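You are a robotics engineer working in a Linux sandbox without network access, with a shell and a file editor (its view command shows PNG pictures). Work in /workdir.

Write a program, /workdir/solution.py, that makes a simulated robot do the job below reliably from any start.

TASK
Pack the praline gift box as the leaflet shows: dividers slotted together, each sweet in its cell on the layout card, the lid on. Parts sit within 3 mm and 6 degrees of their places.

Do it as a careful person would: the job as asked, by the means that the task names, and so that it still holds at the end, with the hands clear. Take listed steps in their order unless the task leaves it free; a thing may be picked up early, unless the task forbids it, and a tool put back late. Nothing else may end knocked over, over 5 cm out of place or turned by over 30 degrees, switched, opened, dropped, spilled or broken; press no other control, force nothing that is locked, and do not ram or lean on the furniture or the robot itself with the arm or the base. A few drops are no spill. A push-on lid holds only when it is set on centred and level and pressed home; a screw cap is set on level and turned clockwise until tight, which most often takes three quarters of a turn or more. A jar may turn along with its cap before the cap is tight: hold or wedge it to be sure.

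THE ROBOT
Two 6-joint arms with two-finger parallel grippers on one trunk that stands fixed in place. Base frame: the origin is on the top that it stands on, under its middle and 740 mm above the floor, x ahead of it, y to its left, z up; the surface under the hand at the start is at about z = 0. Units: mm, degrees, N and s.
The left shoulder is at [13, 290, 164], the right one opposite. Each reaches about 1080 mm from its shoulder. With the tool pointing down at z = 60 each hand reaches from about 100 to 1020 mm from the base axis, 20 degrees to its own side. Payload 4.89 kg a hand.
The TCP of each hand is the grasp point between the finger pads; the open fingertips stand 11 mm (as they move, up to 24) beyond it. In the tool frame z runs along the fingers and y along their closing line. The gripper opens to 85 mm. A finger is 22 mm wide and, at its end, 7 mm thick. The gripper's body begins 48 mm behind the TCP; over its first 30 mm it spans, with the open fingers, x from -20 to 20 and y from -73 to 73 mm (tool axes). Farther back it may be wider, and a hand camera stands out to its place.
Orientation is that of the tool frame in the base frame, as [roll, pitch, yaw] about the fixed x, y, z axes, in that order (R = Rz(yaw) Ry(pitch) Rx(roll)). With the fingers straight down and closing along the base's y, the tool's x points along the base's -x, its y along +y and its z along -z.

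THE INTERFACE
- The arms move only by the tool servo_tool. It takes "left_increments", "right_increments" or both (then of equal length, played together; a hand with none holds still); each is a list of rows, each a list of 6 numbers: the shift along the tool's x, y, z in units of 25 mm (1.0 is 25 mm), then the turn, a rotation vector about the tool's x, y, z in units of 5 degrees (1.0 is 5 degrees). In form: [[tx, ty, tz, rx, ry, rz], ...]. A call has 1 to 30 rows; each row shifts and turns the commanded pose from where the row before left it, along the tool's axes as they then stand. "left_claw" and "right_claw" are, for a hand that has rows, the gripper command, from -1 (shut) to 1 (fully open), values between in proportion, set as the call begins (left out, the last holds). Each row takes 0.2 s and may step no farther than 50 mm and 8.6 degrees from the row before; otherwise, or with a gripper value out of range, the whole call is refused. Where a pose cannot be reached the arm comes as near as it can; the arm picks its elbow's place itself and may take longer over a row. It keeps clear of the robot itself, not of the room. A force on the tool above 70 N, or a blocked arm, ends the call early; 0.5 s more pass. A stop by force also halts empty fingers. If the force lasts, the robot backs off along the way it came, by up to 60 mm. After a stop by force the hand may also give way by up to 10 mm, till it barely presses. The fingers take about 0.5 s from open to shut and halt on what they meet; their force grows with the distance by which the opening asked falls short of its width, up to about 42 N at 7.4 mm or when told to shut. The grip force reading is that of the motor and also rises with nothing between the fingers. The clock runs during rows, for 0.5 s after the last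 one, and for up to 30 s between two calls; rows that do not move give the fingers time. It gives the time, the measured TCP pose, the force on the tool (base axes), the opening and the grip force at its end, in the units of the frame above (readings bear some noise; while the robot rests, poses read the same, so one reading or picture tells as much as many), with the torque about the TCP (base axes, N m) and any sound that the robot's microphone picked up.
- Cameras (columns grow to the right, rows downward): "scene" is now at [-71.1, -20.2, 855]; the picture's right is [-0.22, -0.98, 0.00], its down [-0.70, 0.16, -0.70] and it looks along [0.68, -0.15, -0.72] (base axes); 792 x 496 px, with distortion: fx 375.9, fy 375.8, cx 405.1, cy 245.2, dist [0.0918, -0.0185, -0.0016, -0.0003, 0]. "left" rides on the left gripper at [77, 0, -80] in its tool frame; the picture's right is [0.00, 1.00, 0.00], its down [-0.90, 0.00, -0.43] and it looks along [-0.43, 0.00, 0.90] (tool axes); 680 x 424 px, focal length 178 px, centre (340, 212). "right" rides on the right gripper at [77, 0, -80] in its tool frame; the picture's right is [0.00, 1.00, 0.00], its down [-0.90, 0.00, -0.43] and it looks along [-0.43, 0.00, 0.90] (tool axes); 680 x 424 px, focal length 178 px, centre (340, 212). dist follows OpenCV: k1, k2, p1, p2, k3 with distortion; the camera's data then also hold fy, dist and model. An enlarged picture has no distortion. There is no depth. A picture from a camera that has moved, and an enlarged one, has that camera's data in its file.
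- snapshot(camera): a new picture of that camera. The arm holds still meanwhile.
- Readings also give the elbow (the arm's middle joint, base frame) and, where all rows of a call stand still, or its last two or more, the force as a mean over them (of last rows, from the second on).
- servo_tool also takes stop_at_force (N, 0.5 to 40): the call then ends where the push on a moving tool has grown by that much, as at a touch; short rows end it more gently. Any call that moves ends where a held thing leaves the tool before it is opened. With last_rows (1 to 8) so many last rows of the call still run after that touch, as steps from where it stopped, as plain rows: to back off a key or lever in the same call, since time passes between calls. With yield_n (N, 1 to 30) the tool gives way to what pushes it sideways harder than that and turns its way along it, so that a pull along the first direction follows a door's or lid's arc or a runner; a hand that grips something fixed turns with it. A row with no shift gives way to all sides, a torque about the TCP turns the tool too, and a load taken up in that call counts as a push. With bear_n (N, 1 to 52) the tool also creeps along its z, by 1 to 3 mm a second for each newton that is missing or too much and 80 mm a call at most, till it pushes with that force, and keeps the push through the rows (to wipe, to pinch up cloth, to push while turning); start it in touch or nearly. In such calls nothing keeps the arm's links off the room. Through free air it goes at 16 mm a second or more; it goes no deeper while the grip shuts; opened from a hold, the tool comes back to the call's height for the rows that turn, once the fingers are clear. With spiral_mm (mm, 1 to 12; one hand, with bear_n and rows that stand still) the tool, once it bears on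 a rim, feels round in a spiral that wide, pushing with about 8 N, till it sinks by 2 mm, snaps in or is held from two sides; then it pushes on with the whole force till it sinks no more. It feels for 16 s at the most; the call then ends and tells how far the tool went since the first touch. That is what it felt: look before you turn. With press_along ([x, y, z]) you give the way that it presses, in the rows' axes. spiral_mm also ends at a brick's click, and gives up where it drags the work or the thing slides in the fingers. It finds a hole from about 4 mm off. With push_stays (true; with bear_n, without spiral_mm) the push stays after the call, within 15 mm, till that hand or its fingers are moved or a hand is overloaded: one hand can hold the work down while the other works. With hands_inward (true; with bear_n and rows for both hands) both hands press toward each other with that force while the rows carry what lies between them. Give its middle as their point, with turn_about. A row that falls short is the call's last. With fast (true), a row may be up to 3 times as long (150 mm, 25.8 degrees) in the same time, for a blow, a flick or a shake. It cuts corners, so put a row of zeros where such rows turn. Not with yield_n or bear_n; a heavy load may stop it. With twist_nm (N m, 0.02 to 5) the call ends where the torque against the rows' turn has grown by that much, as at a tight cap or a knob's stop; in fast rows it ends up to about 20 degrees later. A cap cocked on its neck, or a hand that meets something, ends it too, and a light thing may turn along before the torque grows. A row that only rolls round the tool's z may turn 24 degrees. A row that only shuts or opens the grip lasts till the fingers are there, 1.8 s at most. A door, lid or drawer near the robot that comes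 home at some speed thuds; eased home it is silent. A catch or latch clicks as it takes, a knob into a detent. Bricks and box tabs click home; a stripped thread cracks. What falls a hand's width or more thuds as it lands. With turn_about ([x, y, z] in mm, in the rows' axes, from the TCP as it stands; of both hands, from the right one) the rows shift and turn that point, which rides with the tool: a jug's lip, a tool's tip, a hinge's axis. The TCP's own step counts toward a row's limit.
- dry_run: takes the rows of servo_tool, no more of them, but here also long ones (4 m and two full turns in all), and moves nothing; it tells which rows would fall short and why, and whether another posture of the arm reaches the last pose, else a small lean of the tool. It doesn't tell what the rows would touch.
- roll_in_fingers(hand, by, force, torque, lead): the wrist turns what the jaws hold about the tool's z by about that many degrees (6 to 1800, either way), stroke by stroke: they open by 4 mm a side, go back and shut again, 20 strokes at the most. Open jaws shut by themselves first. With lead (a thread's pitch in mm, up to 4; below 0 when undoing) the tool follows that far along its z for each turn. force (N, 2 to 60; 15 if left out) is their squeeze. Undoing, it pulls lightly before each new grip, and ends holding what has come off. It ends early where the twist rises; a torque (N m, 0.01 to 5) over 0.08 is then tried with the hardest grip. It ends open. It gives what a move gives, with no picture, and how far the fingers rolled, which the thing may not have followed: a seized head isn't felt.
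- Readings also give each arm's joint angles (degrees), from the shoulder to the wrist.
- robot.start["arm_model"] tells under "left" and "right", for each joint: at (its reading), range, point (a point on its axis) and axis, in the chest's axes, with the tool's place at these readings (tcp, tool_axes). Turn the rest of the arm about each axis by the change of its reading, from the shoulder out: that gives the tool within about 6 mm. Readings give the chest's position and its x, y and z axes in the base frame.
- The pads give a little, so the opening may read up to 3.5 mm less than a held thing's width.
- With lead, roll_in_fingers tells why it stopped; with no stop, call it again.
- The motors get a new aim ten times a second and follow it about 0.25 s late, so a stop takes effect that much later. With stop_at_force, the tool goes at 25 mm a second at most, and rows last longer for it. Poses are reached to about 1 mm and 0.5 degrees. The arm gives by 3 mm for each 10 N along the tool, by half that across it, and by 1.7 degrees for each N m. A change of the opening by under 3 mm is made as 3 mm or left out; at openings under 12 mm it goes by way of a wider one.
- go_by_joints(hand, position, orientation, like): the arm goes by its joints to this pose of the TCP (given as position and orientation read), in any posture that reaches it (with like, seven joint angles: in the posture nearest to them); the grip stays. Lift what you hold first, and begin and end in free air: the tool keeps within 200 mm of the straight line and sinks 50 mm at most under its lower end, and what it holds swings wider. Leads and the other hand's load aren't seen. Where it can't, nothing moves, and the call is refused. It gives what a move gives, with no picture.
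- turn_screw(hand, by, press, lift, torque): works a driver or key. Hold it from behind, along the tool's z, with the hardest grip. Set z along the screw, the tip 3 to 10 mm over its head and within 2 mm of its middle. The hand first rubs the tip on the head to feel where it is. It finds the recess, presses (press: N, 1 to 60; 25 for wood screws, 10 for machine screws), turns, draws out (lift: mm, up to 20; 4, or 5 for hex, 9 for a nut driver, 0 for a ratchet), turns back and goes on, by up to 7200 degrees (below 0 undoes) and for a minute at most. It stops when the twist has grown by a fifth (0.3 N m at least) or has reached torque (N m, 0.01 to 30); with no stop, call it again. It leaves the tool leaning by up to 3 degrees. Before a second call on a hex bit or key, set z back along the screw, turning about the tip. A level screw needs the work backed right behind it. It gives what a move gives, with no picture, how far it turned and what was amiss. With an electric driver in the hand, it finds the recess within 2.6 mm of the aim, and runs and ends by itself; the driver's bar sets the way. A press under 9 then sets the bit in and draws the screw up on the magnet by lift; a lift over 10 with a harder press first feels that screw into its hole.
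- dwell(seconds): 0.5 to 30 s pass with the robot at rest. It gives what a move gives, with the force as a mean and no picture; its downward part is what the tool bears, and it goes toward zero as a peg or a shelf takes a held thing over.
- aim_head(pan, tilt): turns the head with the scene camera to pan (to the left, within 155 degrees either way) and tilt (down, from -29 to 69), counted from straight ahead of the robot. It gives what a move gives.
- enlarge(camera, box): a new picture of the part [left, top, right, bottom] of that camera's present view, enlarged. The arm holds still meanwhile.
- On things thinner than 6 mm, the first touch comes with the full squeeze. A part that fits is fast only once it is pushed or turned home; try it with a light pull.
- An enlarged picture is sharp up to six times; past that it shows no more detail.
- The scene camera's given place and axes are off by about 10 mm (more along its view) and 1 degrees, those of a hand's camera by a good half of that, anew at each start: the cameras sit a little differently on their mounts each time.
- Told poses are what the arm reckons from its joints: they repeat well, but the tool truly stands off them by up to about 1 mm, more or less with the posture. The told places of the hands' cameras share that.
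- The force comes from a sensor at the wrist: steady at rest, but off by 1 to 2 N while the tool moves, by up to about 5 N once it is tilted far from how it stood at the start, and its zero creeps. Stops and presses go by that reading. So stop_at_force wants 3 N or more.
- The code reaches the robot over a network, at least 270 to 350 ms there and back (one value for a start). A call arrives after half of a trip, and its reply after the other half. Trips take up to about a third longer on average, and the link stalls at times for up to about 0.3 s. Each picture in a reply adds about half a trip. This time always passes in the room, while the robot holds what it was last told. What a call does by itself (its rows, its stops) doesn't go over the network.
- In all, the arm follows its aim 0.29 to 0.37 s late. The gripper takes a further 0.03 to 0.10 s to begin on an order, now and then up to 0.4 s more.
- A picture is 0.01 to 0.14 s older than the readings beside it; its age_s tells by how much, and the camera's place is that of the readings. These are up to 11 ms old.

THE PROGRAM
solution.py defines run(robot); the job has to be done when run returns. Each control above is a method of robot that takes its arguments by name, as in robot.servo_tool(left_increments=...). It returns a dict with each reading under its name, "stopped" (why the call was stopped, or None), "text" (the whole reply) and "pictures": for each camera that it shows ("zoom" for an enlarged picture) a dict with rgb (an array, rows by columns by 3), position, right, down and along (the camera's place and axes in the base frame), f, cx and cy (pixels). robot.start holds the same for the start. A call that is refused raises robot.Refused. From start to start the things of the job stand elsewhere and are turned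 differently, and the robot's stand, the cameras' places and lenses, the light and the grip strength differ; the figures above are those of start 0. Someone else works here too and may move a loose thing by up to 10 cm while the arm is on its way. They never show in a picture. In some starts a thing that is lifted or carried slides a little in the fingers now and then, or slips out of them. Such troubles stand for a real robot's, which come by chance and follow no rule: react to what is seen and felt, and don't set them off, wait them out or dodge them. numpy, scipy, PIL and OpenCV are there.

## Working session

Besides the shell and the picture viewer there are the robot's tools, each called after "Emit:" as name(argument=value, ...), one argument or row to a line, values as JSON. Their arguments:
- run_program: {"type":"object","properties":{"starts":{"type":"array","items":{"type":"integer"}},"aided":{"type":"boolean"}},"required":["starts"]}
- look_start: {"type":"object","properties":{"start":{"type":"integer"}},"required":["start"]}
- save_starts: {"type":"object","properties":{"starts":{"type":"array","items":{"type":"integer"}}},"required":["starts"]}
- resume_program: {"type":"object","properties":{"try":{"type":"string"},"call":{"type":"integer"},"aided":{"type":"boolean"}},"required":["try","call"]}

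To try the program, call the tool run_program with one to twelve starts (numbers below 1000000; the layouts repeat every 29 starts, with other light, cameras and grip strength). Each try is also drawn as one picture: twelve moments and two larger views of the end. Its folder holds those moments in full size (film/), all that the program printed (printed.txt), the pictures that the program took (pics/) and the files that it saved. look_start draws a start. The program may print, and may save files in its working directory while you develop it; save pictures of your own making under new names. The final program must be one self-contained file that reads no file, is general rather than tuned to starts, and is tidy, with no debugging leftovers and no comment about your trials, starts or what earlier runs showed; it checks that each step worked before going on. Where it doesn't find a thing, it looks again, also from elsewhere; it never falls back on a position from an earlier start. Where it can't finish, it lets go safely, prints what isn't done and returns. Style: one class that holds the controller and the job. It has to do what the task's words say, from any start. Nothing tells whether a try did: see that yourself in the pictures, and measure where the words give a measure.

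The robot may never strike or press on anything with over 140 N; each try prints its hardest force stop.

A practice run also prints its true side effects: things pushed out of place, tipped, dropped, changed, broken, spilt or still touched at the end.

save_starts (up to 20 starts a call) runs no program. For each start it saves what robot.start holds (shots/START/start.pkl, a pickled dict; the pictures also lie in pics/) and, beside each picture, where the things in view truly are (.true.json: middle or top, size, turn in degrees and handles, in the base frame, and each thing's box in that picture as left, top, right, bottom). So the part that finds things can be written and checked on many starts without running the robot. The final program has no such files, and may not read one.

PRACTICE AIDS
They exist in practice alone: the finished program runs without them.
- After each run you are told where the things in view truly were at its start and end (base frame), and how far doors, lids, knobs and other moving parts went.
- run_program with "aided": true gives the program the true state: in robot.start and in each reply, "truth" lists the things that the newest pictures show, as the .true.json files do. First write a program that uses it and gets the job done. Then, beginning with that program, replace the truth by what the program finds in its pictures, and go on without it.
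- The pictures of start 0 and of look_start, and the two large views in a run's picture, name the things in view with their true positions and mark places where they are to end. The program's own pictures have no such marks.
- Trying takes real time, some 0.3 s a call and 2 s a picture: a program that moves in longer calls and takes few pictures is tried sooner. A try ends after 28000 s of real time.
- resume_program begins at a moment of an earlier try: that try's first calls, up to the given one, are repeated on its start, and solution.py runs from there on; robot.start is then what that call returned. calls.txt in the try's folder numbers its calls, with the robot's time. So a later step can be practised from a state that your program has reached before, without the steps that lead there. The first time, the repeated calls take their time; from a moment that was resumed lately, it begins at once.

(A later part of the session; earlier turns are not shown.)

```bash
cd /workdir && wc -l src/*.py && cat build.sh
```

```text
  195 src/a_geom.py
  112 src/b_fallen.py
  363 src/b_vision.py
  167 src/c_models.py
  635 src/d_job.py
  101 src/z_dev.py
 1573 total
#!/bin/bash
cd /workdir
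cat src/a_geom.py src/b_vision.py src/b_fallen.py src/c_models.py src/d_job.py > solution.py
[ "$1" = dev ] && cat src/z_dev.py >> solution.py
[ -n "$2" ] && cat $2 >> solution.py
python3 -c "import ast;ast.parse(open('solution.py').read())" && wc -l solution.py
```

```bash
cd /workdir && cat src/a_geom.py src/c_models.py
```

```text
"""Packs the praline gift box: dividers, sweets and lid, by one arm and its hand camera.

Lengths are in mm, angles in degrees, forces in N. A pose is a 4 x 4 matrix in the base frame;
a thing's own frame lies in the middle of its foot, with x along its length.
"""
from itertools import product
from types import SimpleNamespace as Bag

import cv2
import numpy as np
from numpy.linalg import inv, norm
from scipy.ndimage import uniform_filter1d
from scipy.optimize import linear_sum_assignment
from scipy.spatial import ConvexHull, KDTree
from scipy.spatial.transform import Rotation

# ---------------------------------------------------------------- geometry

UP = np.array([0., 0., 1.])
X, Y, Z, ROLL, PITCH, YAW = np.eye(6)


def turn(vector):
    return Rotation.from_rotvec(vector, degrees=True).as_matrix()


def frame(position=(0, 0, 0), rotation=np.eye(3)):
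    pose = np.eye(4)
    pose[:3, :3], pose[:3, 3] = rotation, position
    return pose


def flat(x, y, z, yaw=0):
    return frame((x, y, z), turn([0, 0, yaw]))


def raised(pose, height):
    return frame(height * UP) @ pose


def twist(six):
    """The pose made of a shift and a rotation vector."""
    return frame(six[:3], turn(six[3:]))


def offset(start, end):
    """Shift and rotation vector that lead from one pose to another, in the first one's axes."""
    step = inv(start) @ end
    return np.r_[step[:3, 3], Rotation.from_matrix(step[:3, :3]).as_rotvec(degrees=True)]


def apply(pose, points):
    return np.asarray(points, float) @ pose[:3, :3].T + pose[:3, 3]


def unit(vectors):
    return vectors / np.maximum(norm(vectors, axis=-1, keepdims=True), 1e-9)


def dot(a, b):
    return (a * b).sum(-1)


def wrap(angle, period=360):
    return (angle + period / 2) % period - period / 2


def bearing(vector):
    return np.degrees(np.arctan2(vector[1], vector[0]))


def yaw_of(pose):
    return bearing(pose[:, 0])


def slant(pose):
    return np.degrees(np.arccos(np.clip(pose[2, 2], -1, 1)))


def level(pose):
    return flat(*pose[:3, 3], yaw_of(pose))


# ---------------------------------------------------------------- the arm

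SIDES = {'left': -1, 'right': 1}
UPPER_ARM, FOREARM, WRIST_OFFSET, WRIST_LINK, TOOL_LENGTH = 425, 392, 134, 100, 242
LEAST_SPAN = 155        # from shoulder to wrist, with the elbow folded
LEAST_RADIUS = 205      # from the shoulder's axis to the gripper
FINGERTIP = 23.8        # how far the nearly shut fingers reach beyond the TCP
PAD_HALF_WIDTH = 11
FULL_GAP = 85
POINT_DOWN = frame(rotation=np.diag([1., -1., -1.]))
CAMERA = frame((77, 0, -80), turn([0, -25.43, 0]) @ turn([0, 0, 90]))       # in the tool frame, as designed


def shoulder(hand):
    return np.array([60., -420. * SIDES[hand], 164.])


def hold(x, y, z, yaw, tilt=0):
    """The tool pose with its fingertips over (x, y) and their lowest edge at the height z."""
    tips = flat(x, y, z + PAD_HALF_WIDTH * abs(np.sin(np.radians(tilt))), yaw)
    return tips @ POINT_DOWN @ frame(rotation=turn([0, tilt, 0])) @ frame((0, 0, -FINGERTIP))


def press(yaw, tilt):
    """The tool pose that leans out along the yaw, with the lowest edge of its fingertips in the origin."""
    return flat(0, 0, 0, yaw) @ POINT_DOWN @ frame(rotation=turn([0, tilt, 0])) @ frame((PAD_HALF_WIDTH, 0, -FINGERTIP))


def posture(hand, poses):
    """Joint centres, heading and wrist roll of the arm, elbow up, for an array of tool poses."""
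    base, tool = shoulder(hand), poses[:, :3, 2]
    flange = poses[:, :3, 3] - TOOL_LENGTH * tool
    x, y = (flange - base)[:, :2].T
    radius = np.hypot(x, y)
    heading = np.arctan2(y, x) - SIDES[hand] * np.arcsin(np.minimum(WRIST_OFFSET / radius, 1))
    ahead = np.c_[np.cos(heading), np.sin(heading), 0 * heading]
    across = np.cross(UP, ahead)
    link = unit(np.cross(tool, across))
    wrist = flange - WRIST_LINK * link
    far, high = dot(wrist - base, ahead), wrist[:, 2] - base[2]
    span = np.hypot(far, high)
    bend = (UPPER_ARM ** 2 + span ** 2 - FOREARM ** 2) / (2 * UPPER_ARM * span)
    pitch = (np.arctan2(high, far) + np.arccos(bend.clip(-1, 1)))[:, None]
    back = -poses[:, :3, 0]
    roll = np.degrees(np.arctan2(dot(np.cross(link, back), tool), dot(link, back)))
    slack = np.min([UPPER_ARM + FOREARM - 8 - span, span - LEAST_SPAN, radius - WRIST_OFFSET - 40,
                    norm((poses[:, :3, 3] - 60 * tool - base)[:, :2], axis=1) - LEAST_RADIUS,
                    3 * (170 - abs(roll))], axis=0)
    return Bag(base=base + 0 * wrist, elbow=base + UPPER_ARM * (np.cos(pitch) * ahead + np.sin(pitch) * UP),
               wrist=wrist, flange=flange, link=link, inward=SIDES[hand] * across,
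               heading=np.degrees(heading), roll=roll, slack=slack)


def limbs(hand, poses):
    """Centres and radii of balls that make up the arm at each tool pose, from the shoulder out."""
    arm = posture(hand, poses)
    inward, forearm_end = arm.inward, arm.wrist - WRIST_OFFSET * arm.inward

    def tool(x, y, z):
        return poses[:, :3] @ np.array([x, y, z, 1.])

    cones = [*[(arm.base + k * inward, arm.elbow + k * inward, 58, 58, 20) for k in (175, 85)],
             *[(arm.elbow + k * inward, forearm_end + k * inward, 56, 42, 18) for k in (-15, 50)],
             (forearm_end - 20 * inward, arm.wrist, 47, 47, 8),
             (arm.wrist - 20 * arm.link, arm.flange, 47, 47, 7),
             (tool(0, 0, -TOOL_LENGTH - 20), tool(0, 0, -105), 47, 42, 8),
             (tool(0, -52, -45), tool(0, 52, -45), 24, 24, 8),
             (tool(30, 0, -100), tool(75, 0, -90), 24, 24, 4)]
    return (np.hstack([np.linspace(start, end, count, axis=1) for start, end, _, _, count in cones]),
            np.hstack([np.linspace(*cone[2:]) for cone in cones]))


def upper_arm(hand, pose):
    """Points round the upper arm, as far off as the robot keeps its other arm."""
    centres, radii = limbs(hand, pose[None])
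    around = (radii[0] + 15) * unit(np.array(list(product((-1, 0, 1), repeat=3))))
    return np.vstack([centre + around for centre in centres[0, :20:2]])


def clearance(hand, poses, obstacles):
    """For each tool pose, the room that the arm keeps from its limits, itself, the table and the obstacle points."""
    poses = np.array(poses)
    centres, radii = limbs(hand, poses)
    distances = np.minimum(KDTree(obstacles).query(centres, distance_upper_bound=110)[0], centres[..., 2] - 10)
    to_itself = norm(centres[:, -12:, None] - centres[:, None, :20], axis=3).min((1, 2)) - radii[0] - radii[-1] - 15
    return np.min([(distances - radii).min(1), to_itself, posture(hand, poses).slack], axis=0)


def finger_room(pose, gap, obstacles):
    """The room that the fingers keep from the obstacle points."""
    x, y, z = apply(inv(pose), obstacles).T
    thickness = np.where(z > FINGERTIP - 7, 7, 13)
    outside = np.c_[abs(x) - PAD_HALF_WIDTH, abs(y) - gap / 2 - thickness, z - FINGERTIP]
    return norm(outside.clip(0), axis=1).min(initial=99)


def sweep(hand, start, end, pace):
    """Tool poses along the straight way, turning the way round that the wrist allows."""
    leans, yaws = [], []
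    for pose in (start, end):
        lean = unit(np.cross(-UP, pose[:3, 2])) * np.degrees(np.arccos(min(-pose[2, 2], 1)))
        leans.append(lean)
        yaws.append(yaw_of(turn(-lean) @ pose[:3, :3]))
    arm = posture(hand, np.array([start, end]))
    rough = wrap(arm.heading[1] - arm.heading[0]) - (arm.roll[1] - arm.roll[0])
    spin, tip = rough + wrap(yaws[1] - yaws[0] - rough), leans[1] - leans[0]
    shift = end[:3, 3] - start[:3, 3]
    count = int(np.ceil(max(norm(shift) / pace, (abs(spin) + norm(tip)) / 8, 1) - 1e-6))
    return [frame(start[:3, 3] + k * shift, turn(leans[0] + k * tip)) @ flat(0, 0, 0, yaws[0] + k * spin) @ POINT_DOWN
            for k in np.arange(1, count + 1) / count]




# ---------------------------------------------------------------- the things of the job

MARBLE, PAPER, CREAM, SHADED = (.53, .51, .49), (.53, .54, .56), (.73, .68, .59), (.52, .48, .41)
TAN, ORANGE, GOLD, FOIL = (.65, .57, .45), (.58, .34, .2), (.68, .55, .27), (.44, .33, .09)
WINE, SLATE, BROWN, DARK = (.26, .14, .19), (.23, .23, .24), (.37, .25, .18), (.18, .13, .11)
PINK, GREEN, BLUE = (.7, .36, .44), (.44, .53, .27), (.28, .34, .59)

MAT_TOP, BOARD_TOP, RACK_SLOT, RACK_TOP = 2, 3, 5, 12   # over the table
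FLOOR, DIVIDER_TOP = 4, 24                              # over the box's foot
GUIDES, CROSSINGS = (18, -24), (-21, 21)                # where long and short dividers stand in the box
LID_HALF, LID_TOP = np.array([68.35, 65.35]), 33
LID_TRAIL = 130                                         # the less, the faster a pulled lid swings round
SHORT_MIDDLE, BAR_ROW = 13.5, -43.6
CELLS = [(x, y) for y in (39, -3) for x in (-42, 0, 42)]
SHEET = frame(rotation=turn([60, 0, 0]))                # the leaflet and the card lean back
DISCS = [(x, y, 1) for y in (148, 87) for x in (-66.7, 0, 66.7)]
LAYOUT = {'dark praline': DARK, 'white praline': CREAM, 'raspberry praline': PINK,
          'pistachio praline': GREEN, 'foiled praline': GOLD, 'blueberry praline': BLUE}
DOME = [(11.3, 0), (13, 2), (13.5, 9), (13.5, 13), (12.8, 17), (11, 21), (8, 23.6), (3, 25)]
DRUM = [(12.2, 0), (13.5, 1.4), (13.5, 22.6), (12.2, 24)]


class Thing(Bag):
    __eq__ = object.__eq__


def thing_of(name, parts, ground, period, step, foot=0, margin=6, trim=(), marks=(), sure=0.72, key=None,
             standpoints=(0,), leans=range(-20, 21, 10), soft=False, **more):
    """A thing not yet found, which looks alike every period degrees and is searched for on a grid of this step.

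    The edges of its parts are measured; its trim has no sharp shape and only helps to recognise it.
    Its key parts tell which way round it stands.
    """
    looks = [*parts, *trim]
    rims = [np.linspace(start, end, int(norm(end - start) / 10) + 2)
            for part in looks for start, end in part.edges if norm(end - start) > 15]
    body = np.vstack([*rims, skin(looks, ground, 0, 120)[0]])
    return Thing(name=name, parts=parts, looks=looks, key=key, ground=ground, period=period, step=step, foot=foot,
                 marks=np.vstack([marks_of(looks, ground, margin), *marks]), sure=sure, pose=None, home=None,
                 standpoints=standpoints, leans=leans, soft=soft,
                 body=body, radius=norm(body[:, :2], axis=1).max(), height=body[:, 2].max(), **more)


def grips_of(thing):
    """The ways to hold a thing, as rows of x, height, yaw and lean, and as tool poses in its frame."""
    options = np.array([(*grip, lean) for grip in thing.grips for lean in thing.leans])
    return options, np.array([hold(x, 0, *more) for x, *more in options])


def rounded(length, width, top, radius, colour):
    corners = [(sx * (length / 2 - radius + radius * inset * np.cos(a)),
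                sy * (width / 2 - radius + radius * inset * np.sin(a)), z)
               for sx, sy, a in product((-1, 1), (-1, 1), np.radians([0, 45, 90]))
               for inset, rise in ((0.1, 0), (0.7, 0.3 * radius), (1, radius)) for z in (rise, top - rise)]
    return solid(corners, colour)


def bead(colour):
    return lathe([(4.9, 23.5), (4.8, 24.4), (4, 25.4), (2.2, 26)], colour, 10)


def ring(radius, top, colour, inner_colour):
    return [lathe([(r, top - 0.6), (r, top + 0.01 * k)], tint, 16)
            for k, (r, tint) in enumerate([(radius, colour), (radius - 1.5, inner_colour)])]


def the_mat():
    parts = [slab(219, 198, MAT_TOP - 0.1, ORANGE), slab(199, 178, MAT_TOP, TAN)]
    return thing_of('mat', parts, MARBLE, 180, 5, margin=12, sure=0.5)


def the_box():
    parts = [slab(138, 132, FLOOR - 0.1, WINE), slab(127, 121, FLOOR, SHADED, 2)]
    guides = []
    for side in (-1, 1):
        parts += [block((-65, 65), (59 * side, 62 * side), (2, 18), CREAM),
                  block((62 * side, 65 * side), (-60, 60), (2, 18), CREAM)]
        guides += [block((58 * side, 63 * side), (y + 1.4 * k, y + 4.4 * k), (2, 17), GOLD)
                   for y in GUIDES for k in (-1, 1)]
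    return thing_of('box', parts + guides, TAN, 180, 3, MAT_TOP, sure=0.5, key=guides, standpoints=(-45, 45),
                    rim=np.array([63.5, 60.5, 18]))


def the_rack():
    return thing_of('rack', [slab(145, 170, RACK_TOP, SLATE)], MARBLE, 180, 5, margin=12)


def the_board():
    return thing_of('board', [slab(170, 200, BOARD_TOP, TAN)], MARBLE, 180, 5)


def divider(long, place):
    """Long dividers have their notches up, short ones down and towards one end."""
    half, notches = (61.5, CROSSINGS) if long else (45, [y - SHORT_MIDDLE for y in GUIDES[::-1]])
    back, middle, bevel, mouth = (0, 10, 18, 20) if long else (20, 10, 2, 0)
    parts = [block((-half, half), (-1, 1), (back, middle), GOLD)]
    for start, end in zip([-half - 1.35, *notches], [*notches, half + 1.35]):
        teeth = [(x, y, z) for z, gap in (((back + middle) / 2, 1.35), (bevel, 1.35), (mouth, 2.45)) for y in (-1, 1)
                 for x in (start + (gap if start > -half else 1.35), end - (gap if end < half else 1.35))]
        parts.append(solid(teeth, GOLD))
    holes = [block((x - 1.35, x + 1.35), (-1.1, 1.1), (6, 10), DARK) for x in notches]
    grips = [0] if long else [np.mean(notches), np.mean(notches) + 42]
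    tips = [(side * x, 0, 19) for side in (-1, 1) for x in half + np.linspace(-14, 14, 40)]
    return thing_of(('long' if long else 'short') + ' divider', parts, SLATE, 180, 1.5, RACK_SLOT, 5, (), tips, 0.55,
                    place=place, symmetry=180 if long else 360, key=None if long else holes, width=2,
                    standpoints=(-75, 75), grips=[(x, 10, yaw) for x in grips for yaw in (0, 180)])


def sweet(name, parts, symmetry, width, grip_height, grip_yaws=range(0, 360, 30)):
    """A sweet; a round one has no symmetry angle."""
    return thing_of(name, parts, TAN, symmetry or 1, 2, BOARD_TOP, 8, sure=0.62, place=None, symmetry=symmetry,
                    width=width, soft=True, standpoints=(-45, 45),
                    grips=[(0, grip_height, yaw) for yaw in grip_yaws])


def the_pralines():
    return [sweet('raspberry praline', [lathe(DOME, PINK)], None, 27, 10),
            sweet('pistachio praline', [lathe(DRUM, GREEN), *ring(7.7, 24.5, DARK, GREEN)], None, 27, 13),
            sweet('blueberry praline', [lathe(DRUM, BLUE, 8), bead(CREAM)], 45, 27, 13, np.arange(22.5, 360, 45)),
            sweet('dark praline', [lathe(DOME, DARK), *ring(8.9, 23.8, BROWN, DARK)], None, 27, 10),
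            sweet('foiled praline', [lathe(DOME, FOIL)], None, 27, 10),
            sweet('white praline', [rounded(23, 23, 23.8, 2.7, CREAM), bead(DARK)], 90, 23, 13, range(0, 360, 90))]


def the_bar():
    stripes = [part for x in range(-40, 41, 10)
               for part in moved(flat(x, 0, 0, -22), [slab(1.6, 15.6, 24.4, CREAM, 23)])]
    return sweet('marzipan bar', [rounded(99.6, 19.4, 23.8, 3.3, BROWN), *stripes], 180, 20.4, 13, (0, 180))


def the_lid():
    parts = [slab(*2 * LID_HALF, LID_TOP, WINE), slab(137, 16, 33.15, GOLD), slab(16, 131, 33.15, GOLD)]
    bow = [rounded(68, 19, 50, 4, (.58, .45, .19))]
    return thing_of('lid', parts, MARBLE, 180, 4, margin=12, trim=bow, place=flat(0, 0, FLOOR), symmetry=180,
                    width=20, standpoints=(-60, 60), leans=range(-45, 46, 5),
                    grips=[(x, 36, yaw) for x in (0, -13, 13, -25, 25) for yaw in (0, 180)])


def sheet(name, width, height, prints):
    """A leaning sheet with its frame in the middle of its lower edge, and dark patches printed on it."""
    parts = [block((-width / 2, width / 2), (0, height), (-2, 0), PAPER)]
    parts += [block((x - a, x + a), (y - b, y + b), (0, 0.1 + 0.01 * k), colour)
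              for k, (x, y, a, b, colour) in enumerate(prints)]
    return thing_of(name, moved(SHEET, parts), MARBLE, 360, 6, margin=0, sure=0.65)


def the_leaflet():
    lids = [(136, 46, 34, 34, WINE), (0, 52, 34, 31, WINE), (-134, 42, 22, 20, WINE), (130, 128, 22, 6, DARK)]
    ribbons = [(136, 46, 34, 4, GOLD), (136, 46, 4, 34, GOLD), (0, 56, 34, 4, GOLD), (0, 52, 4, 31, GOLD)]
    return sheet('leaflet', 420, 306, lids + ribbons)


def the_card():
    discs = [(x, y, 16, 16, colour) for (x, y, _), colour in zip(DISCS, LAYOUT.values())]
    return sheet('layout card', 220, 206, [(0, 30, 80, 13, BROWN), (0, 188, 95, 6, (.34, .34, .35)), *discs])


def gripper(gap):
    """What the fingers hide from the hand camera at this opening, in the tool frame."""
    tip, parts = FINGERTIP - 13 * (max(gap - 20, 0) / 65) ** 2, []
    for side in (-1, 1):
        pad, knuckle = side * (gap / 2 + np.array([-0.5, 9])), side * (gap / 2 + np.array([0, 17]))
        parts += [block((-12, 12), pad, (tip - 40, tip + 1), UNKNOWN),
                  solid([*product((-15, 15), knuckle, [tip - 8]), *product((-22, 22), (0, 75 * side), [-60])], UNKNOWN)]
    return parts
```

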